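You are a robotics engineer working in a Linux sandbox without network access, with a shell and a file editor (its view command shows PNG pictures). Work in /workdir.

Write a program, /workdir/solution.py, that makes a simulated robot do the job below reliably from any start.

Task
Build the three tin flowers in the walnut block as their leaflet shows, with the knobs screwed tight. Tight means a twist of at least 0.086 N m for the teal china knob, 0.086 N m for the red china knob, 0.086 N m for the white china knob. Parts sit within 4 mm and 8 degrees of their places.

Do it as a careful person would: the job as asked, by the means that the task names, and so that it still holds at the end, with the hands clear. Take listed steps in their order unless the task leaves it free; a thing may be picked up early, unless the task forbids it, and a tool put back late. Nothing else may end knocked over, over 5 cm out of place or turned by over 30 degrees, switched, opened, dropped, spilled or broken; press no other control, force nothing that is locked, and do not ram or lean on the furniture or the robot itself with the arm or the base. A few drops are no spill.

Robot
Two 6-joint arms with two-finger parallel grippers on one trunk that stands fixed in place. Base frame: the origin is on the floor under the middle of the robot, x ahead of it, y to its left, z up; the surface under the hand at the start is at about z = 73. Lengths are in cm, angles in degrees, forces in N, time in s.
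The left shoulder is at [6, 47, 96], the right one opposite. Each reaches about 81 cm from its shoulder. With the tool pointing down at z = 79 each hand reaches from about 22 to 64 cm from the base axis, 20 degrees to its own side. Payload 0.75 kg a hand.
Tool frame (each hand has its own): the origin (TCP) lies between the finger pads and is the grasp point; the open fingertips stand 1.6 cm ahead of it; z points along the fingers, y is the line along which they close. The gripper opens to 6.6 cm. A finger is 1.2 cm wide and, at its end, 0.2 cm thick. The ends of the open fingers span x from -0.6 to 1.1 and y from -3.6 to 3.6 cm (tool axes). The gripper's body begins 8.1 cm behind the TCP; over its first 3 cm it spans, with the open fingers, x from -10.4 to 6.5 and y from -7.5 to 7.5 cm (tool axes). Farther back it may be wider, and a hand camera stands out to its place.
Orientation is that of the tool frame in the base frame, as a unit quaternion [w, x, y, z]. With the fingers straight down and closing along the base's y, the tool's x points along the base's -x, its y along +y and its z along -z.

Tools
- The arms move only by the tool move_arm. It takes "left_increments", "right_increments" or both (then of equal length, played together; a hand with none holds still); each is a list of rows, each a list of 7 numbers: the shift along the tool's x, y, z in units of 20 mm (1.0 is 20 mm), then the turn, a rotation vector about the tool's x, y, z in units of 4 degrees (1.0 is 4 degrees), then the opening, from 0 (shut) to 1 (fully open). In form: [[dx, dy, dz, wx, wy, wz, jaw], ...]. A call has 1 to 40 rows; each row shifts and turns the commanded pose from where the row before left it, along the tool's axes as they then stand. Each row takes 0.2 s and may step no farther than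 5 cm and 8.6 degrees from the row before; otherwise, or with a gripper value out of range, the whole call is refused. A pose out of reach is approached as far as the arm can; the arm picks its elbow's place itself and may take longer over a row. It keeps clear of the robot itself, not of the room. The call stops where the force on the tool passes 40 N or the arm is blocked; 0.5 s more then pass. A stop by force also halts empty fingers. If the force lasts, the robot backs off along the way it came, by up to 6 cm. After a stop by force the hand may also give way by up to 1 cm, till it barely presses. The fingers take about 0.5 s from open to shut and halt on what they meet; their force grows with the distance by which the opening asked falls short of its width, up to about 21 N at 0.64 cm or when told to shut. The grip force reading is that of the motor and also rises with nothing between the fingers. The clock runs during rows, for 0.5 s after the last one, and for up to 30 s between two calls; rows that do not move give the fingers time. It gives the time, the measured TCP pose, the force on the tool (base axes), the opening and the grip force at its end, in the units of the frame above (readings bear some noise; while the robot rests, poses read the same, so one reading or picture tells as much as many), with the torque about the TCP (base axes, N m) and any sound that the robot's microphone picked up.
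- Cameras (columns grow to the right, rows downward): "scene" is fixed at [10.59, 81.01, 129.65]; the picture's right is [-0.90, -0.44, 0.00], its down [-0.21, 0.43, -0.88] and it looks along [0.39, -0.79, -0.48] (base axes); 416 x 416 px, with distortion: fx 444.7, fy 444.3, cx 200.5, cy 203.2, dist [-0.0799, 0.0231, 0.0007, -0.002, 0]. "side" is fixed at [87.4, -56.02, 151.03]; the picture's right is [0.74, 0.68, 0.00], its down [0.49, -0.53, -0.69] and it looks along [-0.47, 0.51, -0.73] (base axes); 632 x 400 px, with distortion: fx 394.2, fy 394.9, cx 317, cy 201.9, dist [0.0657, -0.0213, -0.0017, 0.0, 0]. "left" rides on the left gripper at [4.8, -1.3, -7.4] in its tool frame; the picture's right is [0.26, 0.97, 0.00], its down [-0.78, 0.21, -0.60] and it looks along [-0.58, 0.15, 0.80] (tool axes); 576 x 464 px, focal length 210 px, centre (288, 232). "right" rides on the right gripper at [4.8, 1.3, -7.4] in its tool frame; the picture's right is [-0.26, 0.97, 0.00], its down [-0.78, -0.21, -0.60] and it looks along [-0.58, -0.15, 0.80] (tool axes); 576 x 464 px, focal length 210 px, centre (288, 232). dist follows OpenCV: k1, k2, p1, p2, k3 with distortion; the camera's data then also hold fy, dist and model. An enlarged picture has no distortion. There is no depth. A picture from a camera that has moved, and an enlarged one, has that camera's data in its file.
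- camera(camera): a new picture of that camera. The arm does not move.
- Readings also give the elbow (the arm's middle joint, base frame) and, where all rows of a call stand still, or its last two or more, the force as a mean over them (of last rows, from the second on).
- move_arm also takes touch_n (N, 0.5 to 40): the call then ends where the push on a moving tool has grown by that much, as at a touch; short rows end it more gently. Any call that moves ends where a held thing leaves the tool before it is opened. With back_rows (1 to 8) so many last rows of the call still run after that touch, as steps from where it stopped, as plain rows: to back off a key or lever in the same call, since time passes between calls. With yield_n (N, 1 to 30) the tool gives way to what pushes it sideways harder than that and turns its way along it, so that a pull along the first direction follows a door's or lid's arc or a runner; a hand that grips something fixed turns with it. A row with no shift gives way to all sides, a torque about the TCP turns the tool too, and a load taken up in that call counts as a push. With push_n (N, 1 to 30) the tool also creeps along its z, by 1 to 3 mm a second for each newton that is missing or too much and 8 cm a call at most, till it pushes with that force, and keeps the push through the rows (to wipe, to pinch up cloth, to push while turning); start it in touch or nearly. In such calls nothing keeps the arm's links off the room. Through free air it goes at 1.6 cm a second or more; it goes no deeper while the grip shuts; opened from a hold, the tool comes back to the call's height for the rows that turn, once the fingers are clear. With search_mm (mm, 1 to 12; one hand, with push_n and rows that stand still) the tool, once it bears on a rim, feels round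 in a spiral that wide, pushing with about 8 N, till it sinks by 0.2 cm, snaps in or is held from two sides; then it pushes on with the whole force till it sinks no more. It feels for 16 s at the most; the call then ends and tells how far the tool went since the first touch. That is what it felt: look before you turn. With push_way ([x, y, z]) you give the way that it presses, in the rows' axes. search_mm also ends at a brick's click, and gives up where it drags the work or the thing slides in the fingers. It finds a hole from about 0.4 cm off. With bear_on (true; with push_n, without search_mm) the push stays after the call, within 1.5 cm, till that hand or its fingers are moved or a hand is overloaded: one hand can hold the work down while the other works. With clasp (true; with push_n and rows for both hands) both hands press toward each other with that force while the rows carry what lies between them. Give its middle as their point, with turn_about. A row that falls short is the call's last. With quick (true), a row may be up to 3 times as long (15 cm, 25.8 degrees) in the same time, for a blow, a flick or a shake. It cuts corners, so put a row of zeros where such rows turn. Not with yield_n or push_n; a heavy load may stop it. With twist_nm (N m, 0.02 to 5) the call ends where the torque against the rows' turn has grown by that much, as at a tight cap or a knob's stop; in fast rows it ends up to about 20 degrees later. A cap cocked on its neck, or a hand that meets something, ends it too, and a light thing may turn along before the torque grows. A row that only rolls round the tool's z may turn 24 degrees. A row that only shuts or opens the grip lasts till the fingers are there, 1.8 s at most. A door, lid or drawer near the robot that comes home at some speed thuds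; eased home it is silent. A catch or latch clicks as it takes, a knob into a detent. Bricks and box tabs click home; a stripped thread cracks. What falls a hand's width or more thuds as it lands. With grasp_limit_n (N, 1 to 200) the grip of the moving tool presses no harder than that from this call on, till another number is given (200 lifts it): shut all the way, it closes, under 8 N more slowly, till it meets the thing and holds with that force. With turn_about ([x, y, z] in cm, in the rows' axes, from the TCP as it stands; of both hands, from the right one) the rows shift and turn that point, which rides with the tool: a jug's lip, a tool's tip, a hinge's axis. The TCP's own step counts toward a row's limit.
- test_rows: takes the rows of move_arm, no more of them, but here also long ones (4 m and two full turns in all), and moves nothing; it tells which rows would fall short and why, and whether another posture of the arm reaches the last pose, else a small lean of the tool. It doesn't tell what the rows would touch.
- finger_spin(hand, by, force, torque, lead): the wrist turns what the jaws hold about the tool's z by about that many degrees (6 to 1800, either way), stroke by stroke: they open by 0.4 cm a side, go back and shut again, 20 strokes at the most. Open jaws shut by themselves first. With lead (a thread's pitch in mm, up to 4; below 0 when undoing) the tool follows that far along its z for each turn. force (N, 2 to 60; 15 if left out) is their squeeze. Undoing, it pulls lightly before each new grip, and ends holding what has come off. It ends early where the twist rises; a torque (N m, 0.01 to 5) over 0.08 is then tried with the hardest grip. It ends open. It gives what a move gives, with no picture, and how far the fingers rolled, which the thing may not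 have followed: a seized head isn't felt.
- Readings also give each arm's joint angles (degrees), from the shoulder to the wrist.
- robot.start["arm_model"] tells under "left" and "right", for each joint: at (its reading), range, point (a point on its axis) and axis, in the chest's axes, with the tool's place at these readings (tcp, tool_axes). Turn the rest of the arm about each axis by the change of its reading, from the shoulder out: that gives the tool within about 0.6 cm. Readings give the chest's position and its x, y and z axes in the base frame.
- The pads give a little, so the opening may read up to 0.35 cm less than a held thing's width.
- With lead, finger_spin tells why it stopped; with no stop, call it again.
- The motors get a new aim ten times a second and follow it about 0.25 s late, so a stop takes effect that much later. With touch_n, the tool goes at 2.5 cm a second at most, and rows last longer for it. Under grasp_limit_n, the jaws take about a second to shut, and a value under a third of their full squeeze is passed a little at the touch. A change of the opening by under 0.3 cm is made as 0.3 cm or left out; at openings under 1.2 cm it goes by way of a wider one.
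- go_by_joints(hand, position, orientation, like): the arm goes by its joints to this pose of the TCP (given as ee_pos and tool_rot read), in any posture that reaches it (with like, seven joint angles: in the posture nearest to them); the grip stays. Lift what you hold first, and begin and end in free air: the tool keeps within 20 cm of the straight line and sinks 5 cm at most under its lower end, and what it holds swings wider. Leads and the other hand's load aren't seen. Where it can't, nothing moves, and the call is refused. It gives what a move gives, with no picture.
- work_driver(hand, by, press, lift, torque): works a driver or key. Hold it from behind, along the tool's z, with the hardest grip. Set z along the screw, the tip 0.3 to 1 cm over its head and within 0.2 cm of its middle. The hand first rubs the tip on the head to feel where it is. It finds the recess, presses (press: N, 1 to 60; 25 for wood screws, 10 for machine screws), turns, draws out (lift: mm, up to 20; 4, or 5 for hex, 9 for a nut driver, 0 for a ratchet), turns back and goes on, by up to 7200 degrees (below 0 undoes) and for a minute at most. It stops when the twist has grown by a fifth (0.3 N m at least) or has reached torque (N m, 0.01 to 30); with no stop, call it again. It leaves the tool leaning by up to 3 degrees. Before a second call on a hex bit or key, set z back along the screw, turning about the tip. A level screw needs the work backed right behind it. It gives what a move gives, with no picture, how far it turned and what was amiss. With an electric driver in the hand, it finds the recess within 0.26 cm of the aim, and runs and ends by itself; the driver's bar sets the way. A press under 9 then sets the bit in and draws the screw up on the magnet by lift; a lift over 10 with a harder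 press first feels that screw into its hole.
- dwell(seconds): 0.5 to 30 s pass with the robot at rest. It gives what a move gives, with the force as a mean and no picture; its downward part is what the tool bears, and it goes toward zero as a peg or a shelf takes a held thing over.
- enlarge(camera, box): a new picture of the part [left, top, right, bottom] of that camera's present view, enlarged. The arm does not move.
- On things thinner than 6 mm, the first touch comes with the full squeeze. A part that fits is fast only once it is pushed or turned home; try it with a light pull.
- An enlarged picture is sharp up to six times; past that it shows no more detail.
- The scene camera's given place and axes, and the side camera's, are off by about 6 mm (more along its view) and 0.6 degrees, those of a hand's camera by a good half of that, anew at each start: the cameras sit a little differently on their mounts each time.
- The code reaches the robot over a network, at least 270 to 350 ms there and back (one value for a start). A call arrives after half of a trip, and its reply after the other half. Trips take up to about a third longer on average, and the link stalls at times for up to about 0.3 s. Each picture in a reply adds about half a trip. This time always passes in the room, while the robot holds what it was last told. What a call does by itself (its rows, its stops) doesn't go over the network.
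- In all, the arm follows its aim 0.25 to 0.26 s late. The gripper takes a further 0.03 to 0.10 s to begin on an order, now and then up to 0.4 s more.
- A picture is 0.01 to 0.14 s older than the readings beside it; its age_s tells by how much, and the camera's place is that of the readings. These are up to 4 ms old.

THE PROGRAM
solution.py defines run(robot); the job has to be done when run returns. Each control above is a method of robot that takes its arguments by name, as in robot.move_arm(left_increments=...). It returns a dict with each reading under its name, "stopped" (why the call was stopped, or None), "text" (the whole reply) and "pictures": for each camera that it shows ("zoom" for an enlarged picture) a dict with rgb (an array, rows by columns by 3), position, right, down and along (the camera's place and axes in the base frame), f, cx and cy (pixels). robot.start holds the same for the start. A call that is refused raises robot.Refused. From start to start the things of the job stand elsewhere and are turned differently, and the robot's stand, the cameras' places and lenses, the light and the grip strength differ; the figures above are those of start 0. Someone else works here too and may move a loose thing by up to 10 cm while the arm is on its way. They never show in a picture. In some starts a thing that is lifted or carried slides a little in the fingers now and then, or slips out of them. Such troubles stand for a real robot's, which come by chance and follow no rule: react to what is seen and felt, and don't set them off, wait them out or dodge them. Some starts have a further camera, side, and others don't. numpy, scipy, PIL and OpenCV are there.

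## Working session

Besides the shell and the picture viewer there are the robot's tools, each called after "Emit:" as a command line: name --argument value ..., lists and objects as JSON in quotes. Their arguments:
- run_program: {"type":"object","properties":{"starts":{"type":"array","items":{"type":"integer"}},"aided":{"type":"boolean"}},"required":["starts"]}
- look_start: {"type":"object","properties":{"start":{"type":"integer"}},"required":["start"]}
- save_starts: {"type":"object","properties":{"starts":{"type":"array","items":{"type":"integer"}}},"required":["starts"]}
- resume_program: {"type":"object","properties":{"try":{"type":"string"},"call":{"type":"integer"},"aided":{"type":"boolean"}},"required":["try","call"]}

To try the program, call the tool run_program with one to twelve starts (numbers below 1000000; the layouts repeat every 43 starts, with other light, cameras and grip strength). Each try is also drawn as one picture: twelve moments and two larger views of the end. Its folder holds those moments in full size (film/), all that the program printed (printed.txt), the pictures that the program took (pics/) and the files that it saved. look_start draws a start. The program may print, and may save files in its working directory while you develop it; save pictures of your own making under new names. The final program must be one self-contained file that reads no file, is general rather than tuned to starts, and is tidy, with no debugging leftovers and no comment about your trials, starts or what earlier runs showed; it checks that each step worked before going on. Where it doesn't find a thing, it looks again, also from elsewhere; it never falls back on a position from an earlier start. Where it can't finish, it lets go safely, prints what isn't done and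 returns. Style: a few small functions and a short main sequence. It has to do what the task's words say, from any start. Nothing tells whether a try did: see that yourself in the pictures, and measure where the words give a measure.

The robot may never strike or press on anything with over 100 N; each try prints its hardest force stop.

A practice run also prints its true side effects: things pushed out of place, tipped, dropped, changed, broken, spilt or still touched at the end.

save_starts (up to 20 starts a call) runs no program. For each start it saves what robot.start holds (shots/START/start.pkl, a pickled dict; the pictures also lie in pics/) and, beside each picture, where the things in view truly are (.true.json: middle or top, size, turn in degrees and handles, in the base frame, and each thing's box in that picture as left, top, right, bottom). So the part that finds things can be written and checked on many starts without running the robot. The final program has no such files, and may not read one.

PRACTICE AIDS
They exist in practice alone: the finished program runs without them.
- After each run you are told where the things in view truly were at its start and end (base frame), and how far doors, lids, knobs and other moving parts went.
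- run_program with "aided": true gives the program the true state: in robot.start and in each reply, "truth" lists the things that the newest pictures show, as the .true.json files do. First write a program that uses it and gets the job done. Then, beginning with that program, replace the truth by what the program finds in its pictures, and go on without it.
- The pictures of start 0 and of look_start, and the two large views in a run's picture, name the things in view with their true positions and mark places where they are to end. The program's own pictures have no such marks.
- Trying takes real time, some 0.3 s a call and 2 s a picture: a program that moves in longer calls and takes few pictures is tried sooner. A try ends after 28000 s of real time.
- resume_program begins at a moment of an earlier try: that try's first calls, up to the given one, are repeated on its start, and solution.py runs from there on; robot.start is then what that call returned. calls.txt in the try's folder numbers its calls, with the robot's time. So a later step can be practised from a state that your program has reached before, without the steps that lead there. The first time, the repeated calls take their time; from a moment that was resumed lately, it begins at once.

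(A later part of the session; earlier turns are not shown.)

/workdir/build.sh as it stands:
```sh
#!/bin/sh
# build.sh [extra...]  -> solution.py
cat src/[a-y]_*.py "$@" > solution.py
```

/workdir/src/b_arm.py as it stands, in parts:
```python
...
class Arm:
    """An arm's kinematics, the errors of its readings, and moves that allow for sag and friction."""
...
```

Emit:
run_program --starts '[3,0,1,12]'

```text
start 3: the program ran to its end; ended at 1333 s after 707 calls; force stops 0; side effects: none; picture: runs/023_start3/film.png
truly, at the start (base frame, cm): walnut block middle [47.5, 0.0, 76.1], turned -90.0 degrees; middle stem middle [56.0, 31.0, 79.7], turned -90.0 degrees; leaf sleeve middle [43.0, 20.5, 75.3], turned 106.0 degrees; short green spindle middle [57.9, 36.3, 75.8], turned 104.0 degrees; copper tart tin middle [57.2, -20.4, 74.8], turned -151.0 degrees; dark pinion middle [35.9, -3.1, 74.8], turned -168.0 degrees; tall stem middle [56.0, 24.5, 81.3], turned -90.0 degrees; leaf sleeve middle [40.4, 33.7, 75.3], turned 157.0 degrees; long green spindle middle [33.3, 35.4, 77.4], turned -15.0 degrees; silver tart tin middle [56.7, -34.9, 74.8], turned -32.0 degrees; dark pinion middle [59.4, -11.1, 74.8], turned 89.0 degrees; short stem middle [56.0, 18.0, 78.1], turned -90.0 degrees; leaf sleeve middle [32.5, 11.6, 75.3], turned 33.0 degrees; brass tart tin middle [46.5, -36.5, 74.8], turned -95.0 degrees; dark pinion middle [38.5, -36.1, 74.8], turned 104.0 degrees; teal china knob middle [28.9, -10.9, 75.3], turned 10.0 degrees
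truly, at the end (base frame, cm): walnut block middle [34.1, -2.8, 76.1], turned -89.0 degrees; middle stem middle [33.9, 4.3, 81.3], turned -89.0 degrees; leaf sleeve middle [33.9, 4.3, 80.1], turned 116.0 degrees; short green spindle middle [33.9, 4.4, 82.8], turned 63.0 degrees; copper tart tin middle [33.9, 4.3, 85.0], turned -150.0 degrees; dark pinion middle [34.2, -10.0, 82.0], turned -143.0 degrees; tall stem middle [34.1, -2.8, 82.9], turned -89.0 degrees; leaf sleeve middle [34.1, -2.8, 80.1], turned -108.0 degrees; long green spindle middle [34.1, -2.8, 84.4], turned -65.0 degrees; silver tart tin middle [34.1, -2.8, 88.2], turned 1.0 degrees; dark pinion middle [34.1, -2.8, 88.4], turned 38.0 degrees; short stem middle [34.2, -10.1, 79.7], turned -179.0 degrees; leaf sleeve middle [34.2, -10.0, 80.1], turned 121.0 degrees; brass tart tin middle [34.2, -10.1, 81.8], turned -119.0 degrees; dark pinion middle [33.9, 4.3, 85.2], turned 31.0 degrees; teal china knob middle [33.9, 4.3, 87.5], turned -5.0 degrees
 0.  -0.1 -0.1]  #81
[642]    sits (0.09 1.14) 
[642] == checkpoint tall flower's pinion cpu 92 
[642] fetch white knob ((left inf 2.68 inf) (right 0.00 0.00 0.00)) 
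[642] pick white knob right [  3.4  -23.07   0.04] tilt 0.04 lean 0.00 az 210 
[644]    seen 0.90 d[0.02 0.03 0.  ] r[-0.   0.  -0.1]  #82
[650]    at [0.12 0.02 0.13] 
[652]    width 2.48 
[654]    refit white knob 0.82 d[ 0.12 -0.04  0.01] r[-0.   0.1  0.1]  #83
[654]    seat 0.00 release 0.00 heading -58.89 
[656]    refit white knob 0.77 d[-0.04  0.1  -0.02] r[ 0.  -0.1  0.1]  #84
[656]    refit short stem 0.83 d[ 0. -0.  0.] r[ 0.1  0.4 -0. ]  #85
[660]    engage [-0.01  0.    0.38] [-0.   -0.01 -0.44] (-0.40 1.10 2.30) 2.48 
[661]    home [-0.01 -0.02  0.07] (-0.90 -1.30 -2.80) 2.48 
[664]    refit white knob 0.92 d[-0. -0. -0.] r[-0.  -0.1 -0. ]  #86
[664]    sits (0.05 0) 
[664] == checkpoint white knob cpu 94 
[664] fetch teal knob ((left inf 0.00 inf) (right 0.00 0.05 0.09)) 
[664] pick teal knob right [ -3.04 -45.52  -1.2 ] tilt 0.02 lean -7.50 az 270 
[666]    seen 0.87 d[-0.03  0.01 -0.  ] r[-0.   0.  -0.1]  #87
[669]    at [-0.01 -0.01  0.06] 
[671]    width 2.48 
[673]    refit teal knob 0.83 d[-0.07 -0.02  0.  ] r[-0.2 -0.1 -0. ]  #88
[673]    seat 0.06 release 0.00 heading -58.65 
[675]    refit teal knob 0.76 d[ 0.04  0.06 -0.02] r[ 0.1 -0.   0.1]  #89
[675]    refit middle stem 0.81 d[-0. -0.  0.] r[-0.1 -0.   0. ]  #90
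[682]    engage [0.13 0.08 0.62] [-0.07  0.09 -0.44] (-1.00 -2.10 -0.10) 2.48 
[683]    home [-0.08  0.07  0.14] (8.80 13.30 2.30) 2.48 
[686]    refit teal knob 0.94 d[-0. -0.  0.] r[ 0.  -0.  -0.1]  #91
[686]    sits (0.11 0) 
[686] == checkpoint teal knob cpu 96 
[686] fetch red knob ((left inf 0.04 inf) (right 0.00 0.00 0.00)) 
[686] pick red knob right [-13.43 -25.76  -0.01] tilt 0.04 lean 0.00 az 210 
[688]    seen 0.84 d[ 0.04  0.02 -0.  ] r[ 0.  -0.   0.2]  #92
[690]    at [ 0.04  0.   -0.08] 
[692]    width 2.48 
[694]    refit red knob 0.85 d[0.02 0.07 0.03] r[-0.1  0.   0.2]  #93
[694]    seat 0.00 release 0.00 heading 135.52 
[696]    refit red knob 0.83 d[0.01 0.04 0.02] r[-0.1  0.1  0.3]  #94
[696]    refit tall stem 0.75 d[ 0. -0.  0.] r[ 0.  -0.1 -0. ]  #95
[702]    engage [ 0.01 -0.04  0.58] [ 0.04  0.04 -0.5 ] (7.40 12.70 6.50) 2.48 
[703]    home [0.03 0.01 0.22] (4.50 6.70 3.00) 2.48 
[706]    refit red knob 0.87 d[ 0. -0. -0.] r[ 0. -0.  0.]  #96
[706]    sits (0.01 0) 
[706] == checkpoint red knob cpu 98 
[707] == checkpoint end cpu 98

start 0: the program ran to its end; ended at 4485 s after 2540 calls; force stops 1, the hardest at 40 N; side effects: none; picture: runs/023_start0/film.png
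truly, at the start (base frame, cm): walnut block middle [47.5, 0.0, 76.1], turned -90.0 degrees; middle stem middle [56.0, 31.0, 79.7], turned -90.0 degrees; leaf sleeve middle [29.2, 24.6, 75.3], turned -87.0 degrees; short green spindle middle [59.1, 41.7, 73.9], turned 1.0 degrees; copper tart tin middle [49.8, -33.7, 74.8], turned -9.0 degrees; dark pinion middle [54.2, -40.5, 73.6], turned 173.0 degrees; tall stem middle [56.0, 24.5, 81.3], turned -90.0 degrees; leaf sleeve middle [52.4, 36.4, 75.3], turned 50.0 degrees; long green spindle middle [64.0, 29.3, 73.9], turned 91.0 degrees; silver tart tin middle [41.6, -23.6, 74.8], turned 162.0 degrees; dark pinion middle [41.0, -36.0, 74.8], turned -178.0 degrees; short stem middle [56.0, 18.0, 78.1], turned -90.0 degrees; leaf sleeve middle [38.8, 30.4, 75.3], turned 129.0 degrees; brass tart tin middle [61.2, -27.0, 74.5], turned -75.0 degrees; dark pinion middle [59.8, -13.3, 74.8], turned -109.0 degrees; teal china knob middle [36.1, -16.9, 75.3], turned -12.0 degrees
truly, at the end (base frame, cm): walnut block middle [34.0, -2.5, 76.1], turned -89.0 degrees; middle stem middle [33.8, 4.6, 81.3], turned -89.0 degrees; leaf sleeve middle [33.8, 4.6, 80.1], turned 116.0 degrees; short green spindle middle [33.8, 4.7, 82.8], turned -60.0 degrees; copper tart tin middle [33.8, 4.7, 85.0], turned 1.0 degrees; dark pinion middle [34.2, -9.7, 82.0], turned 157.0 degrees; tall stem middle [34.0, -2.5, 82.9], turned -179.0 degrees; leaf sleeve middle [34.1, -9.7, 80.1], turned 134.0 degrees; long green spindle middle [34.0, -2.5, 84.4], turned 169.0 degrees; silver tart tin middle [33.9, -2.5, 88.2], turned -179.0 degrees; dark pinion middle [33.8, 4.6, 85.2], turned 36.0 degrees; short stem middle [34.1, -9.7, 79.7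], turned 91.0 degrees; leaf sleeve middle [34.0, -2.5, 80.1], turned 72.0 degrees; brass tart tin middle [34.2, -9.7, 81.8], turned 1.0 degrees; dark pinion middle [34.0, -2.5, 88.4], turned -173.0 degrees; teal china knob middle [33.8, 4.6, 87.5], turned -86.0 degrees
inion cpu 417 
[2475] fetch white knob ((left inf 2.53 inf) (right 0.00 0.00 0.00)) 
[2475] pick white knob right [  6.48 -19.28  -0.02] tilt 0.06 lean 0.00 az 285 
[2478]    seen 0.87 d[-0.   -0.    0.01] r[-0.  -0.   0.6]  #115
[2480]    at [-0.    0.05  0.07] 
[2482]    width 2.50 
[2484]    refit white knob 0.81 d[0.04 0.1  0.01] r[-0.2 -0.1  0.1]  #116
[2484]    seat 0.00 release 0.00 heading -58.65 
[2486]    refit white knob 0.74 d[ 0.02 -0.07 -0.  ] r[ 0.   0.  -0.3]  #117
[2486]    refit short stem 0.78 d[-0. -0.  0.] r[0.  0.1 0. ]  #118
[2492]    engage [-0.04 -0.    0.64] [ 0.05  0.12 -0.52] (-0.60 -0.60 3.50) 2.50 
[2493]    home [0.04 0.13 0.03] (5.20 7.80 1.00) 2.50 
[2496]    refit white knob 0.92 d[-0.    0.    0.01] r[ 0.  -0.1 -0.2]  #119
[2496]    sits (0.05 0) 
[2496] == checkpoint white knob cpu 419 
[2496] fetch teal knob ((left inf 0.00 inf) (right 0.00 0.04 0.09)) 
[2496] pick teal knob right [-11.53 -21.68   0.  ] tilt 0.01 lean -7.50 az 315 
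[2498]    seen 0.80 d[-0.01 -0.01 -0.  ] r[-0.   0.   0.4]  #120
[2500]    at [-0.05 -0.01  0.05] 
[2502]    width 2.48 
[2504]    refit teal knob 0.82 d[ 0.03  0.07 -0.02] r[-0.1 -0.1 -0.5]  #121
[2504]    seat 0.05 release 0.00 heading -58.36 
[2506]    refit teal knob 0.81 d[-0.06 -0.05 -0.  ] r[-0.1  0.  -0.2]  #122
[2506]    refit middle stem 0.75 d[ 0. -0.  0.] r[-0.  -0.2  0. ]  #123
[2510]    engage [-0.05  0.02  0.43] [-0.04  0.03 -0.37] (-3.00 -3.70 -0.60) 2.48 
[2511]    home [0.02 0.06 0.23] (-11.10 -19.10 -5.00) 2.48 
[2514]    refit teal knob 0.94 d[-0.    0.    0.02] r[0.  0.  0.2]  #124
[2514]    sits (0.20 0) 
[2514] == checkpoint teal knob cpu 421 
[2514] fetch red knob ((left inf 0.04 inf) (right 0.00 0.00 0.00)) 
[2514] pick red knob right [  2.12 -41.01  -1.22] tilt 0.02 lean 0.00 az 210 
[2516]    seen 0.84 d[ 0.03 -0.01 -0.  ] r[ 0.  -0.   0.2]  #125
[2522]    at [-0.11  0.02 -0.06] 
[2524]    width 2.48 
[2526]    refit red knob 0.81 d[-0.07  0.11  0.01] r[-0.2  0.   0.3]  #126
[2526]    seat 0.00 release 0.00 heading -89.17 
[2528]    refit red knob 0.83 d[-0.02  0.07 -0.02] r[ 0.1 -0.1  0.1]  #127
[2528]    refit tall stem 0.66 d[-0. -0. -0.] r[-0.1 -0.2 -0. ]  #128
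[2535]    engage [0.07 0.02 0.83] [-0.01  0.07 -0.46] (-6.20 -10.50 -3.50) 2.48 
[2536]    home [0.   0.04 0.21] (2.10 2.80 1.00) 2.48 
[2539]    refit red knob 0.88 d[-0.   -0.   -0.01] r[0.  0.  0.3]  #129
[2539]    sits (0.08 0) 
[2539] == checkpoint red knob cpu 422 
[2540] == checkpoint end cpu 422

start 1: the program ran to its end; ended at 1238 s after 640 calls; force stops 0; side effects: none; picture: runs/023_start1/film.png
truly, at the start (base frame, cm): walnut block middle [42.9, -1.1, 76.1], turned 129.0 degrees; middle stem middle [56.0, 31.0, 79.7], turned -90.0 degrees; leaf sleeve middle [42.0, 33.4, 75.3], turned 127.0 degrees; short green spindle middle [32.4, 35.0, 75.8], turned 13.0 degrees; copper tart tin middle [55.0, -16.5, 74.8], turned -90.0 degrees; dark pinion middle [44.9, -20.0, 74.8], turned 80.0 degrees; tall stem middle [56.0, 24.5, 81.3], turned -90.0 degrees; leaf sleeve middle [52.1, 15.4, 75.3], turned 110.0 degrees; long green spindle middle [60.2, 15.7, 77.4], turned 29.0 degrees; silver tart tin middle [39.9, -43.0, 73.6], turned -108.0 degrees; dark pinion middle [42.5, -25.7, 74.8], turned -95.0 degrees; short stem middle [56.0, 18.0, 78.1], turned -90.0 degrees; leaf sleeve middle [38.2, 25.7, 75.3], turned 163.0 degrees; brass tart tin middle [61.0, -37.0, 74.5], turned 114.0 degrees; dark pinion middle [50.6, -43.9, 73.6], turned -60.0 degrees; teal china knob middle [58.9, -23.8, 75.3], turned 159.0 degrees
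truly, at the end (base frame, cm): walnut block middle [33.3, -3.4, 76.1], turned 91.0 degrees; middle stem middle [33.3, -10.6, 81.3], turned -90.0 degrees; leaf sleeve middle [33.2, 3.7, 80.1], turned 121.0 degrees; short green spindle middle [33.3, -10.7, 82.8], turned -85.0 degrees; copper tart tin middle [33.3, -10.7, 85.0], turned -59.0 degrees; dark pinion middle [33.2, -3.4, 88.4], turned 126.0 degrees; tall stem middle [33.3, -3.4, 82.9], turned -89.0 degrees; leaf sleeve middle [33.3, -3.4, 80.1], turned 71.0 degrees; long green spindle middle [33.2, -3.4, 84.4], turned 10.0 degrees; silver tart tin middle [33.2, -3.4, 88.2], turned -55.0 degrees; dark pinion middle [33.3, -10.6, 85.2], turned -84.0 degrees; short stem middle [33.2, 3.7, 79.7], turned -89.0 degrees; leaf sleeve middle [33.3, -10.6, 80.1], turned 122.0 degrees; brass tart tin middle [33.2, 3.7, 81.8], turned 121.0 degrees; dark pinion middle [33.2, 3.7, 82.0], turned 156.0 degrees; teal china knob middle [33.3, -10.6, 87.5], turned -176.0 degrees
   sits (0.06 0.26) 
[585] == checkpoint tall flower's pinion cpu 87 
[585] fetch white knob ((left inf 0.00 inf) (right 0.05 0.16 0.21)) 
[585] pick white knob right [-12.28 -36.73   0.01] tilt 0.02 lean 7.50 az 240 
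[587]    seen 0.91 d[ 0.12 -0.01  0.  ] r[-0.   0.  -0.3]  #74
[589]    at [-0.01  0.04  0.03] 
[591]    width 2.48 
[593]    refit white knob 0.85 d[-0.05  0.01 -0.02] r[-0. -0.  0.]  #75
[593]    seat 0.24 release 0.00 heading 60.42 
[595]    refit white knob 0.79 d[-0.12 -0.03 -0.04] r[ 0.  -0.2 -0.3]  #76
[595]    refit short stem 0.80 d[0. 0. 0.] r[ 0.   0.2 -0. ]  #77
[598]    engage [ 0.   -0.03  0.66] [ 0.06  0.1  -0.47] (4.80 8.70 3.00) 2.48 
[599]    home [0.06 0.02 0.04] (-7.50 -15.10 -5.70) 2.48 
[602]    refit white knob 0.87 d[-0.01 -0.01  0.02] r[-0.  -0.   0.2]  #78
[602]    sits (0.08 0) 
[602] == checkpoint white knob cpu 89 
[602] fetch teal knob ((left inf 0.41 inf) (right 0.05 0.00 0.09)) 
[602] pick teal knob right [ 14.91 -23.83   0.01] tilt 0.04 lean -7.50 az 285 
[604]    seen 0.85 d[ 0.07 -0.04 -0.  ] r[-0.   0.  -0.5]  #79
[607]    at [ 0.02 -0.03 -0.17] 
[609]    width 2.51 
[611]    refit teal knob 0.82 d[0.01 0.04 0.02] r[-0.1 -0.   0.1]  #80
[611]    seat 0.05 release 0.00 heading -179.78 
[613]    refit teal knob 0.84 d[-0.   -0.02 -0.  ] r[-0.1 -0.  -0.1]  #81
[613]    refit middle stem 0.72 d[ 0. -0.  0.] r[ 0.1 -0.2 -0. ]  #82
[617]    engage [-0.   -0.03  0.49] [ 0.01 -0.06 -0.48] (-0.20 -0.90 3.20) 2.51 
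[618]    home [-0.02 -0.08  0.1 ] (-2.40 -3.60 -2.10) 2.51 
[621]    refit teal knob 0.89 d[-0.    0.   -0.01] r[-0.  -0.   0.3]  #83
[621]    sits (0.06 0) 
[621] == checkpoint teal knob cpu 91 
[621] fetch red knob ((left inf 0.04 inf) (right 0.00 0.00 0.00)) 
[621] pick red knob right [-12.93 -22.91  -0.02] tilt 0.03 lean 0.00 az 210 
[624]    seen 0.83 d[ 0.12  0.02 -0.  ] r[ 0.   0.  -0.2]  #84
[626]    at [-0.02 -0.05 -0.06] 
[628]    width 2.51 
[630]    refit red knob 0.81 d[-0.02  0.01 -0.02] r[-0.1 -0.2  0.4]  #85
[630]    seat 0.00 release 0.00 heading -74.93 
[632]    refit red knob 0.81 d[-0.03  0.02 -0.  ] r[-0.   0.1 -0.3]  #86
[632]    refit tall stem 0.78 d[-0.  0. -0.] r[ 0.3 -0.1  0. ]  #87
[635]    engage [ 0.   -0.04  0.46] [ 0.05  0.18 -0.55] (-2.10 -3.20 -1.30) 2.51 
[636]    home [0.06 0.02 0.05] (3.00 4.10 1.40) 2.51 
[639]    refit red knob 0.87 d[-0.01 -0.   -0.01] r[ 0.  -0.   0.4]  #88
[639]    sits (0.15 0) 
[639] == checkpoint red knob cpu 93 
[640] == checkpoint end cpu 93

start 12: the program ran to its end; ended at 1445 s after 816 calls; force stops 0; side effects: none; picture: runs/023_start12/film.png
truly, at the start (base frame, cm): walnut block middle [42.5, -5.0, 76.1], turned -90.0 degrees; middle stem middle [51.0, 26.0, 79.7], turned -90.0 degrees; leaf sleeve middle [44.9, 27.7, 75.3], turned -82.0 degrees; short green spindle middle [54.0, 7.9, 75.8], turned -90.0 degrees; copper tart tin middle [46.6, -26.9, 74.8], turned -128.0 degrees; dark pinion middle [43.9, -19.4, 74.8], turned 177.0 degrees; tall stem middle [51.0, 19.5, 81.3], turned -90.0 degrees; leaf sleeve middle [36.1, 34.7, 73.8], turned 24.0 degrees; long green spindle middle [27.2, -1.9, 77.4], turned 106.0 degrees; silver tart tin middle [31.0, -14.7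, 74.8], turned 177.0 degrees; dark pinion middle [28.6, -38.2, 74.8], turned 123.0 degrees; short stem middle [51.0, 13.0, 78.1], turned -90.0 degrees; leaf sleeve middle [28.2, 10.0, 75.3], turned -23.0 degrees; brass tart tin middle [39.0, -51.7, 73.6], turned 3.0 degrees; dark pinion middle [38.8, -24.0, 74.8], turned -165.0 degrees; teal china knob middle [34.7, -33.3, 75.3], turned 179.0 degrees
truly, at the end (base frame, cm): walnut block middle [33.0, -3.2, 76.1], turned -90.0 degrees; middle stem middle [33.0, 3.9, 81.3], turned -90.0 degrees; leaf sleeve middle [44.3, -0.3, 75.3], turned -45.0 degrees; short green spindle middle [54.0, 7.9, 75.8], turned -91.0 degrees; copper tart tin middle [46.6, -26.9, 74.8], turned -128.0 degrees; dark pinion middle [43.9, -19.4, 74.8], turned 177.0 degrees; tall stem middle [33.0, -3.2, 82.9], turned -180.0 degrees; leaf sleeve middle [36.1, 34.7, 73.8], turned 24.0 degrees; long green spindle middle [32.3, 22.7, 77.4], turned 131.0 degrees; silver tart tin middle [28.7, -21.9, 74.8], turned 165.0 degrees; dark pinion middle [28.6, -38.2, 74.8], turned 122.0 degrees; short stem middle [33.0, -10.4, 79.7], turned -180.0 degrees; leaf sleeve middle [27.5, 15.6, 75.3], turned -15.0 degrees; brass tart tin middle [39.0, -51.7, 73.6], turned 3.0 degrees; dark pinion middle [38.8, -24.0, 74.8], turned -165.0 degrees; teal china knob middle [34.7, -33.3, 75.3], turned 179.0 degrees
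 -0.02  0.01] r[ 0.  -0.  -0.2]  #24
[250]    at [-2.18 -1.08  4.03] 
[252]    width 0.00 
Trouble: the fingers did not close on the part as they should
[379] survey: block [-5.98  1.75  0.  ] -89.52 missing () tilted ((short flower's leaf sleeve 90)) 
[379] fetch short flower's leaf sleeve ((left 0.00 1.67 5.28) (right inf 0.00 inf)) 
[379] pick short flower's leaf sleeve left [ 5.9  32.7   0.05] tilt 0.05 lean -7.50 az 330 
[381]    seen 0.81 d[ 0.03 -0.01  0.  ] r[ 0.  -0.   0.2]  #25
[386]    at [0.04 0.   0.04] 
[388]    width 1.47 
[390]    refit short flower's leaf sleeve 0.77 d[0.03 0.   0.02] r[ 0.3 -0.  -0. ]  #26
[390] set down short flower's leaf sleeve [5.4 4.8 0. ] 0.00 0.30 
[394] fetch short flower's leaf sleeve ((left 0.00 1.67 3.43) (right 2.03 0.00 3.16)) 
[394] pick short flower's leaf sleeve right [-11.49  20.59  -0.02] tilt 0.09 lean 37.50 az 45 
[397]    seen 0.81 d[ 0.07 -0.05  0.01] r[-0.  -0.  -0.1]  #27
[403]    at [-2.37 -1.19  4.13] 
[405]    width 0.00 
Trouble: the fingers did not close on the part as they should
[529] survey: block [-5.99  1.73  0.  ] -89.55 missing () tilted ((short flower's leaf sleeve 89)) 
[529] fetch short flower's leaf sleeve ((left 0.00 1.66 3.42) (right 2.03 0.00 3.17)) 
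[529] pick short flower's leaf sleeve right [-11.5   20.58  -0.04] tilt 0.20 lean 37.50 az 45 
[531]    seen 0.81 d[ 0.11 -0.02  0.01] r[-0.1 -0.   0.2]  #28
[537]    at [-2.4  -1.03  4.11] 
[539]    width 0.00 
Trouble: the fingers did not close on the part as they should
[665] survey: block [-6.    1.73 -0.  ] -89.49 missing () tilted ((short flower's leaf sleeve 90)) 
[665] fetch short flower's leaf sleeve ((left 0.00 1.67 3.42) (right 2.02 0.00 3.16)) 
[665] pick short flower's leaf sleeve right [-11.49  20.59  -0.04] tilt 0.16 lean 37.50 az 45 
[667]    seen 0.81 d[ 0.08 -0.04  0.01] r[-0.1 -0.1  0.1]  #29
[673]    at [-2.21 -1.3   4.11] 
[675]    width 0.00 
Trouble: the fingers did not close on the part as they should
[805] survey: block [-5.99  1.74  0.  ] -89.53 missing () tilted ((short flower's leaf sleeve 90)) 
[805] fetch short flower's leaf sleeve ((left 0.00 1.67 3.43) (right 2.01 0.00 3.14)) 
[805] pick short flower's leaf sleeve right [-11.5   20.58  -0.02] tilt 0.09 lean 37.50 az 45 
[807]    seen 0.81 d[ 0.07 -0.03  0.01] r[-0.  -0.  -0.2]  #30
[813]    at [-2.42 -1.24  4.12] 
[815]    width 0.00 
Trouble: the fingers did not close on the part as they should
Not done too many tries
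[816] == checkpoint end cpu 137
```

```bash
cd /workdir/runs; grep -n -E "Trouble|survey|set down|sits|drag" 023_start0/printed.txt | cut -c1-190; echo; grep -E "sits|checkpoint" 023_start1/printed.txt | awk '{printf "%s ", $0; if (/checkpoint/) print ""}' | cut -c1-120; sed -n 246,252p 023_start12/calls.txt | cut -c1-400
```

```text
1:[138] survey: block [ 3.57 -0.04 -0.02] -89.90 missing () tilted ((middle flower's spindle 90) (tall flower's spindle 90) (brass tin 37)) 
2:[138] == checkpoint survey cpu 27 
8:[150] set down white knob [  6.6 -19.2   0. ] 0.00 0.00 
14:[166] set down teal knob [-11.4 -21.6   0. ] 0.00 0.00 
15:[170] drag left 7 8 (0 1 2) 
27:Trouble: stopped in row 5 (left hand): the held thing left the tool; the commanded pose is now the measured one
28:[331] survey: block [-10.04  -2.57  -0.01] -88.88 missing () tilted ((short stem 95) (middle flower's spindle 90) (tall flower's spindle 90) (brass tin 37)) 
34:Trouble: the fingers did not close on the part as they should
35:[480] survey: block [-10.03  -2.55  -0.01] -88.80 missing () tilted ((short stem 109) (middle flower's spindle 90) (tall flower's spindle 90) (brass tin 37)) 
42:[492] set down short stem [0.6 1.2 0. ] -90.00 13.44 
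43:[634] survey: block [-10.03  -2.55  -0.01] -88.87 missing () tilted ((short stem 90) (middle flower's spindle 90) (tall flower's spindle 90) (brass tin 37)) 
47:Trouble: the short stem is not where it was
48:[777] survey: block [-10.02  -2.58  -0.  ] -88.80 missing () tilted ((short stem 89) (middle flower's spindle 90) (tall flower's spindle 90) (brass tin 37)) 
68:Trouble: the short stem does not go on
69:[826] set down short stem [  1.8 -12.    0. ] 0.00 2.27 
70:[969] survey: block [-10.03  -2.54  -0.01] -88.88 missing () tilted ((middle flower's spindle 90) (tall flower's spindle 90) (brass tin 37)) 
83:[987]    sits (0.11 -0.00) 
97:[1008]    sits (0.09 0.00) 
114:[1041]    sits (0.05 -0.00) 
122:[1052] set down short flower's leaf sleeve [0.6 1.2 0. ] 0.00 0.15 
135:[1075]    sits (0.08 13.19) 
149:[1097]    sits (0.07 0.35) 
163:[1119]    sits (0.10 0.12) 
171:[1128] set down middle flower's spindle [12.6 43.2 -1.2] -90.00 10.11 
172:[1259] survey: block [-10.03  -2.57  -0.01] -88.87 missing () tilted ((middle flower's spindle 90) (tall flower's spindle 90) (brass tin 37)) 
179:[1268] set down middle flower's spindle [11.4 43.2 -1.2] 90.00 10.35 
180:[1398] survey: block [-10.03  -2.55  -0.  ] -88.80 missing () tilted ((middle flower's spindle 90) (tall flower's spindle 90) (brass tin 37)) 
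193:[1416]    sits (0.18 0) 
201:[1424] set down tall flower's spindle [11.4 42.  -1.2] -90.00 10.31 
202:[1538] survey: block [-10.04  -2.55  -0.01] -88.83 missing () tilted ((tall flower's spindle 90) (brass tin 37)) 
208:Trouble: stopped in row 3 (left hand): the held thing left the tool; the commanded pose is now the measured one
209:[1671] survey: block [-10.02  -2.57  -0.  ] -88.89 missing () tilted ((tall flower's spindle 90) (brass tin 37)) 
216:[1683] set down tall flower's spindle [12.6 45.6 -1.2] 90.00 10.29 
217:[1807] survey: block [-10.03  -2.56  -0.  ] -88.78 missing () tilted ((tall flower's spindle 90) (brass tin 37)) 
224:[1817] set down tall flower's spindle [10.2 44.4 -1.2] -90.00 10.00 
225:[1936] survey: block [-10.03  -2.55  -0.01] -88.81 missing () tilted ((tall flower's spindle 90) (brass tin 36)) 
231:Trouble: the fingers did not close on the part as they should
232:[2068] survey: block [-10.03  -2.57  -0.01] -88.84 missing () tilted ((tall flower's spindle 90) (brass tin 37)) 
239:[2077] set down tall flower's spindle [10.2 45.6 -1.2] 90.00 10.25 
240:[2205] survey: block [-10.03  -2.55  -0.  ] -88.80 missing () tilted ((tall flower's spindle 90) (brass tin 37)) 
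253:[2228]    sits (0.19 0) 
267:[2251]    sits (0.12 -0.26) 
281:[2269]    sits (0.18 -0.03) 
295:[2289]    sits (0.12 -0.00) 
309:[2313]    sits (0.02 0.09) 
320:Trouble: stopped in row 7 (right hand): the force on the tool passed its limit at 40 N (the readings are from after the stop); the commanded pose is now the measured one
321:[2334] set down middle flower's pinion [ -3.  -32.4   0. ] 0.00 0.00 
322:[2433] survey: block [-10.02  -2.58  -0.  ] -88.78 missing () tilted () 
335:[2451]    sits (0.18 -0.12) 
349:[2475]    sits (0.13 -0.14) 
363:[2496]    sits (0.05 0) 
377:[2514]    sits (0.20 0) 
391:[2539]    sits (0.08 0) 

[137] == checkpoint survey cpu 25  
[290] == checkpoint block cpu 50  
[309]    sits (0.04 0.00)  [309] == checkpoint short stem cpu 52  
[333]    sits (0.06 -0.00)  [333] == checkpoint middle stem cpu 56  
[359]    sits (0.02 -0.00)  [359] == checkpoint tall stem cpu 58  
[378]    sits (0.05 0.49)  [378] == checkpoint short flower's leaf sleeve cpu 61  
[399]    sits (0.03 6.46)  [399] == checkpoint middle flower's leaf sleeve cpu 63  
[420]    sits (0.11 0.57)  [420] == checkpoint tall flower's leaf sleeve cpu 66  
[438]    sits (0.21 0)  [438] == checkpoint middle flower's spindle cpu 67  
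[462]    sits (0.23 0)  [462] == checkpoint tall flower's spindle cpu 70  
[484]    sits (0.08 -0.14)  [484] == checkpoint brass tin cpu 72  
[506]    sits (0.07 0.13)  [506] == checkpoint copper tin cpu 74  
[529]    sits (0.08 -0.15)  [529] == checkpoint silver tin cpu 76  
[551]    sits (0.05 -0.39)  [551] == checkpoint short flower's pinion cpu 80  
[568]    sits (0.04 -0.15)  [568] == checkpoint middle flower's pinion cpu 84  
[585]    sits (0.06 0.26)  [585] == checkpoint tall flower's pinion cpu 87  
[602]    sits (0.08 0)  [602] == checkpoint white knob cpu 89  
[621]    sits (0.06 0)  [621] == checkpoint teal knob cpu 91  
[639]    sits (0.15 0)  [639] == checkpoint red knob cpu 93  
[640] == checkpoint end cpu 93  
246 455.4 s move_arm
247 456.4 s move_arm
248 457.4 s move_arm
249 458.5 s move_arm
250 459.6 s move_arm
251 461.0 s move_arm
252 462.3 s move_arm
```

```bash
cd /workdir/runs; sed -n '20,69p;122,135p;164,171p;173,179p;203,208p;225,231p;310,320p' 023_start0/printed.txt | cut -c1-150
```

```text
[184] fetch short stem ((left 0.05 0.23 0.42) (right inf 0.00 inf)) 
[184] pick short stem left [11.96 18.01 -0.  ] tilt 0.03 lean -15.00 az 315 
[186]    seen 0.81 d[0.04 0.02 0.  ] r[-0.1  0.1 -0.1]  #7
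[188]    at [0.05 0.02 0.14] 
[190]    width 0.49 
[192]    refit short stem 0.81 d[ 0.02 -0.01 -0.  ] r[ 0.4 -0.1  0.3]  #8
[192]    seat 0.25 release 0.00 heading 135.56 
Trouble: stopped in row 5 (left hand): the held thing left the tool; the commanded pose is now the measured one
[331] survey: block [-10.04  -2.57  -0.01] -88.88 missing () tilted ((short stem 95) (middle flower's spindle 90) (tall flower's spindle 90) (brass ti
[331] fetch short stem ((left 4.26 0.23 inf) (right inf 0.00 inf)) 
[331] pick short stem left [12.87 20.67  1.15] tilt 95.17 lean 90.00 az 255 
[333]    seen 0.46 d[-0.51 -0.12  0.14] r[ 4.   1.  -1.2]  #9
[339]    at [-0.05 -0.17  0.07] 
[341]    width 0.92 
Trouble: the fingers did not close on the part as they should
[480] survey: block [-10.03  -2.55  -0.01] -88.80 missing () tilted ((short stem 109) (middle flower's spindle 90) (tall flower's spindle 90) (brass t
[480] fetch short stem ((left 0.25 0.22 inf) (right inf 0.00 inf)) 
[480] pick short stem left [11.06 16.91  2.92] tilt 109.11 lean -105.00 az 75 
[482]    seen 0.63 d[ 0.54 -0.47  0.11] r[ 0.5 -4.9 -6.6]  #10
[488]    at [ 0.13 -0.07  0.38] 
[490]    width 0.50 
[492]    refit short stem 0.65 d[ 0.55 -0.01  0.13] r[ 0.1 -2.9  0.3]  #11
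[492] set down short stem [0.6 1.2 0. ] -90.00 13.44 
[634] survey: block [-10.03  -2.55  -0.01] -88.87 missing () tilted ((short stem 90) (middle flower's spindle 90) (tall flower's spindle 90) (brass ti
[634] fetch short stem ((left 0.77 0.22 inf) (right 0.76 0.00 5.73)) 
[634] pick short stem right [2.37 4.45 0.57] tilt 89.92 lean -52.50 az 240 
[636]    seen 0.20 d[-0.94  0.37  0.14] r[ -1.9 -10.1   0.8]  #12
Trouble: the short stem is not where it was
[777] survey: block [-10.02  -2.58  -0.  ] -88.80 missing () tilted ((short stem 89) (middle flower's spindle 90) (tall flower's spindle 90) (brass ti
[777] fetch short stem ((left 0.71 0.23 inf) (right 1.40 0.00 4.49)) 
[777] pick short stem right [ 3.89 10.42  0.48] tilt 89.39 lean -52.50 az 90 
[779]    seen 0.79 d[-0.07  0.14  0.1 ] r[1.  0.3 1.7]  #13
[781]    at [-0.04 -0.03  0.1 ] 
[783]    width 0.47 
[785]    refit short stem 0.83 d[-0.11  0.09  0.07] r[ 0.3  0.1 -0. ]  #14
[785]    seat 2.29 release 0.00 heading -178.58 
[787]    refit short stem 0.83 d[-0.21  0.08 -0.16] r[-0.1  0.1  0.3]  #15
[787]    refit block 0.68 d[ 0.14  0.03 -0.  ] r[-0.  -0.  -0.2]  #16
[794]    engage [-2.43 -0.02  2.01] [-2.42 -0.01  2.01] (-2.80 -7.20 4.80) 0.47 
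[797]    refit short stem 0.85 d[ 0.01 -0.01 -0.  ] r[-0.1  0.1  0. ]  #17
[797]    refit block 0.69 d[-0.    0.01 -0.  ] r[ 0.  0. -0.]  #18
[804]    engage [-1.09  0.09  2.  ] [-1.08  0.11  2.  ] (-3.30 -7.00 4.80) 0.47 
[807]    refit short stem 0.85 d[-0.03  0.02 -0.01] r[ 0.1 -0.1 -0. ]  #19
[807]    refit block 0.68 d[ 0.01 -0.01 -0.  ] r[-0.   0.  -0.1]  #20
[814]    engage [-2.19  0.2   1.97] [-2.18  0.21  1.96] (-3.50 -9.80 4.50) 0.47 
[817]    refit short stem 0.85 d[ 0.02 -0.02  0.01] r[-0.1  0.   0. ]  #21
[817]    refit block 0.72 d[ 0.  0. -0.] r[0.  0.  0.1]  #22
[824]    engage [-2.29 -0.11  1.97] [-2.3  -0.09  1.97] (-1.70 -7.30 3.10) 0.47 
Trouble: the short stem does not go on
[826] set down short stem [  1.8 -12.    0. ] 0.00 2.27 
[1052] set down short flower's leaf sleeve [0.6 1.2 0. ] 0.00 0.15 
[1056] fetch short flower's leaf sleeve ((left 0.00 1.63 3.38) (right inf 0.00 inf)) 
[1056] pick short flower's leaf sleeve left [ 8.39 36.41  0.03] tilt 0.11 lean 45.00 az 225 
[1058]    seen 0.81 d[ 0.02 -0.05  0.  ] r[ 0.  -0.   0.4]  #42
[1061]    at [ 0.05 -0.02 -0.01] 
[1063]    width 1.49 
[1065]    refit short flower's leaf sleeve 0.80 d[ 0.04  0.01 -0.01] r[0.2 0.1 0.3]  #43
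[1065]    seat 1.64 release 0.00 heading -14.55 
[1067]    refit short flower's leaf sleeve 0.75 d[0.03 0.05 0.01] r[-0.2  0.1  0.1]  #44
[1067]    refit short stem 0.77 d[-0.02 -0.01 -0.  ] r[ 0.3 -0.1 -0. ]  #45
[1071]    engage [0.04 0.02 0.56] [-0.02 -0.08 -0.62] (3.30 -12.20 -0.20) 1.49 
[1072]    home [-0.    0.03  0.08] (-1.60 3.50 0.60) 1.49 
[1075]    refit short flower's leaf sleeve 0.81 d[-0. -0. -0.] r[-0.   0.   0.2]  #46
[1075]    sits (0.08 13.19) 
[1119] == checkpoint tall flower's leaf sleeve cpu 190 
[1119] fetch middle flower's spindle ((left 0.00 0.00 inf) (right inf 0.05 inf)) 
[1119] pick middle flower's spindle left [15.14 43.29 -0.23] tilt 89.63 lean -90.00 az 285 
[1121]    seen 0.84 d[ 0.03 -0.03  0.03] r[-0.1  0.  13.4]  #57
[1124]    at [-0.01 -0.03 -0.2 ] 
[1126]    width 1.78 
[1128]    refit middle flower's spindle 0.79 d[-0.    0.01  0.05] r[-0.  0.  0.]  #58
[1128] set down middle flower's spindle [12.6 43.2 -1.2] -90.00 10.11 
[1259] fetch middle flower's spindle ((left 0.12 0.00 inf) (right inf 0.05 inf)) 
[1259] pick middle flower's spindle left [11.16 43.16 -0.19] tilt 89.81 lean 90.00 az 135 
[1261]    seen 0.80 d[ 0.01 -0.01 -0.  ] r[ 0.  -0.2 -0.1]  #59
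[1264]    at [ 0.03 -0.01 -0.17] 
[1266]    width 1.78 
[1268]    refit middle flower's spindle 0.81 d[0.01 0.03 0.03] r[-0.1  0.2  0. ]  #60
[1268] set down middle flower's spindle [11.4 43.2 -1.2] 90.00 10.35 
[1538] fetch tall flower's spindle ((left 0.09 0.04 4.27) (right inf 0.00 inf)) 
[1538] pick tall flower's spindle left [14.61 41.78 -0.2 ] tilt 89.94 lean 52.50 az 150 
[1540]    seen 0.83 d[0.03 0.02 0.02] r[-0.1  0.7  1.5]  #68
[1546]    at [ 0.05 -0.04  0.03] 
[1548]    width 1.60 
Trouble: stopped in row 3 (left hand): the held thing left the tool; the commanded pose is now the measured one
[1936] survey: block [-10.03  -2.55  -0.01] -88.81 missing () tilted ((tall flower's spindle 90) (brass tin 36)) 
[1936] fetch tall flower's spindle ((left 0.02 0.05 4.69) (right inf 0.00 inf)) 
[1936] pick tall flower's spindle left [13.42 44.74 -0.19] tilt 90.14 lean -52.50 az 60 
[1938]    seen 0.85 d[-0.09 -0.02  0.07] r[-0.1  0.1 -1.8]  #73
[1944]    at [ 0.1  -0.01  0.12] 
[1946]    width 0.00 
Trouble: the fingers did not close on the part as they should
[2313] == checkpoint short flower's pinion cpu 392 
[2313] fetch middle flower's pinion ((left inf 1.82 inf) (right 1.67 2.08 3.75)) 
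[2313] pick middle flower's pinion right [ -3.   -36.     0.04] tilt 0.01 lean 0.00 az 30 
[2315]    seen 0.81 d[ 0.   -0.05 -0.  ] r[-0.   0.  -0.1]  #101
[2321]    at [0.09 0.01 0.04] 
[2323]    width 1.46 
[2325]    refit middle flower's pinion 0.84 d[-0.02  0.04 -0.01] r[ 0.  -0.  -0.1]  #102
[2325]    seat 2.01 release 0.00 heading 166.01 
[2327]    refit middle flower's pinion 0.79 d[-0.09  0.1   0.03] r[-0.1 -0.1  0.1]  #103
[2327]    refit middle stem 0.81 d[ 0. -0.  0.] r[-0.2 -0.4  0. ]  #104
Trouble: stopped in row 7 (right hand): the force on the tool passed its limit at 40 N (the readings are from after the stop); the commanded pose is n
```

```bash
cd /workdir/runs; grep -h -E "^Trouble" 023_start{1,3}/printed.txt; grep -B14 "sits (0.03 6.46)" 023_start1/printed.txt | cut -c1-150; grep -E "sits" 023_start3/printed.txt | awk '{printf "%s %s ", $3,$4}'; cat ../mont.py
```

```text
Trouble: the red knob is not where it was
Trouble: the middle flower's leaf sleeve is not where it was
[378]    sits (0.05 0.49) 
[378] == checkpoint short flower's leaf sleeve cpu 61 
[378] fetch middle flower's leaf sleeve ((left 0.00 1.49 3.40) (right inf 0.00 inf)) 
[378] pick middle flower's leaf sleeve left [-5.78 25.72  0.03] tilt 0.04 lean 45.00 az 45 
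[380]    seen 0.84 d[ 0.08 -0.1   0.  ] r[-0.   0.1  0.4]  #24
[383]    at [ 0.01 -0.04  0.01] 
[385]    width 1.49 
[387]    refit middle flower's leaf sleeve 0.84 d[0.02 0.01 0.02] r[-0.  -0.1  0.2]  #25
[387]    seat 1.65 release 0.00 heading -19.53 
[389]    refit middle flower's leaf sleeve 0.75 d[-0.03  0.   -0.04] r[ 0.2  0.1 -0.2]  #26
[389]    refit middle stem 0.80 d[ 0.03 -0.02  0.  ] r[ 0.6 -0.2 -0. ]  #27
[395]    engage [ 0.   -0.06  0.69] [-0.01  0.08 -0.68] (-3.50 15.60 -1.60) 1.49 
[396]    home [ 0.09 -0.08  0.24] (3.30 -13.60 -1.20) 1.49 
[399]    refit middle flower's leaf sleeve 0.78 d[-0.  0.  0.] r[-0.1  0.1 -0. ]  #28
[399]    sits (0.03 6.46) 
(0.08 -0.00) (0.03 0.00) (0.04 0.00) (0.08 -0.07) (0.09 0.01) (0.04 0.89) (0.14 0) (0.20 0) (0.05 -0.14) (0.12 0.13) (0.06 -0.09) (0.07 -0.07) (0.13 -0.30) (0.09 1.14) (0.05 0) (0.11 0) (0.01 0) import sys
from PIL import Image, ImageDraw
def mont(files, out, cols=2, rot=None, scale=1.0, label=True):
    ims=[Image.open(f).convert('RGB') if isinstance(f,str) else Image.fromarray(f) for f in files]
    if rot: ims=[im.rotate(r,expand=True) for im,r in zip(ims,rot)]
    if scale!=1: ims=[im.resize((int(im.width*scale),int(im.height*scale)),Image.LANCZOS) for im in ims]
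    w=max(i.width for i in ims);h=max(i.height for i in ims)
    rows=(len(ims)+cols-1)//cols
    M=Image.new('RGB',(w*cols,h*rows))
    for k,i in enumerate(ims):
        if label and isinstance(files[k],str):
            ImageDraw.Draw(i).text((3,3),'/'.join(files[k].split('/')[-3:])[-40:],fill=(255,255,0))
        M.paste(i,((k%cols)*w,(k//cols)*h))
    M.save(out)
if __name__=='__main__':
    mont(sys.argv[4:],sys.argv[1],int(sys.argv[2]),scale=float(sys.argv[3]))
```

```bash
cd /workdir; R=runs/023_start0; python3 mont.py tmp/a.png 4 0.8 $R/v009.jpg $R/v010.jpg $R/v012.jpg $R/v046.jpg $R/v057.jpg $R/v059.jpg $R/v068.jpg $R/v073.jpg
cat > exp/t1.py <<'E'
def run(robot):
    a=Arm(robot,'right');print(robot.start['text'][:900])
    print(robot.test_rows(right_increments=[[0,0,.5,0,0,0,.4]]*4)['text'])
E
./build.sh exp/dbg.py exp/t1.py
```

```text
(no output)
```

Emit:
resume_program --try "023_start12" --call 249

```text
start 12: the program ran to its end; ended at 459 s after 1 calls; force stops 0; side effects: none; picture: runs/024_start12/film.png
truly, at the start (base frame, cm): walnut block middle [42.5, -5.0, 76.1], turned -90.0 degrees; middle stem middle [51.0, 26.0, 79.7], turned -90.0 degrees; leaf sleeve middle [44.9, 27.7, 75.3], turned -82.0 degrees; short green spindle middle [54.0, 7.9, 75.8], turned -90.0 degrees; copper tart tin middle [46.6, -26.9, 74.8], turned -128.0 degrees; dark pinion middle [43.9, -19.4, 74.8], turned 177.0 degrees; tall stem middle [51.0, 19.5, 81.3], turned -90.0 degrees; leaf sleeve middle [36.1, 34.7, 73.8], turned 24.0 degrees; long green spindle middle [27.2, -1.9, 77.4], turned 106.0 degrees; silver tart tin middle [31.0, -14.7, 74.8], turned 177.0 degrees; dark pinion middle [28.6, -38.2, 74.8], turned 123.0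 degrees; short stem middle [51.0, 13.0, 78.1], turned -90.0 degrees; leaf sleeve middle [28.2, 10.0, 75.3], turned -23.0 degrees; brass tart tin middle [39.0, -51.7, 73.6], turned 3.0 degrees; dark pinion middle [38.8, -24.0, 74.8], turned -165.0 degrees; teal china knob middle [34.7, -33.3, 75.3], turned 179.0 degrees
truly, at the end (base frame, cm): walnut block middle [33.0, -3.2, 76.1], turned -90.0 degrees; middle stem middle [33.0, 3.9, 81.3], turned -90.0 degrees; leaf sleeve middle [44.9, 27.7, 75.3], turned -82.0 degrees; short green spindle middle [54.0, 7.9, 75.8], turned -91.0 degrees; copper tart tin middle [46.6, -26.9, 74.8], turned -128.0 degrees; dark pinion middle [43.9, -19.4, 74.8], turned 177.0 degrees; tall stem middle [33.0, -3.2, 82.9], turned -180.0 degrees; leaf sleeve middle [36.1, 34.7, 73.8], turned 24.0 degrees; long green spindle middle [32.3, 22.7, 77.4], turned 131.0 degrees; silver tart tin middle [28.7, -21.9, 74.8], turned 165.0 degrees; dark pinion middle [28.6, -38.2, 74.8], turned 122.0 degrees; short stem middle [33.0, -10.4, 79.7], turned -180.0 degrees; leaf sleeve middle [27.5, 15.6, 75.3], turned -15.0 degrees; brass tart tin middle [39.0, -51.7, 73.6], turned 3.0 degrees; dark pinion middle [38.8, -24.0, 74.8], turned -165.0 degrees; teal china knob middle [34.7, -33.3, 75.3], turned 179.0 degrees
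t: 458.5
left_ee_pos: [26.0, 41.94, 104.08]
left_tool_rot: [0.003, 0.0, 1.0, 0.0]
left_force: [0.9, -0.7, 2.1]
left_torque: [0.08, 0.16, -0.04]
left_grip_width: 1.78
left_finger_force: 0.0
left_joint angles: [14.2, -29.2, 0.0, 121.2, -0.1, 87.7, 14.2]
left_elbow: [-3.19, 49.31, 125.09]
right_ee_pos: [24.46, 14.87, 81.07]
right_tool_rot: [0.32, -0.299, 0.896, 0.072]
right_force: [-0.9, -1.7, 4.8]
right_torque: [-0.3, 0.28, -0.2]
right_grip_width: 2.76
right_finger_force: 0.0
right_joint angles: [81.9, 55.9, 0.0, 56.0, -39.5, 49.1, 66.5]
right_elbow: [9.99, -19.08, 107.9]
right hand out of reach, approached as far as the arm can: row 1 (row 1: the arm would meet the robot's body; short by 3.2 cm and 1.0 degrees)
right joints allow a turn about the tool's z of: [50.0, 0.0]
chest position: [-0.01, -0.0, 96.0]
chest axes: [[1.0, 0.0, 0.0], [0.0, 1.0, 0.0], [0.0, 0.0, 1.0]]
right hand would fall short: row 1, 2, 3, 4 (row 1: the arm would meet the robot's body; short by 1.0 cm and 0.0 degrees; no clear posture reaches the last pose from here; it does with the tool turned by [9.0, 7.0, 9.0] degrees about the base axes)
```

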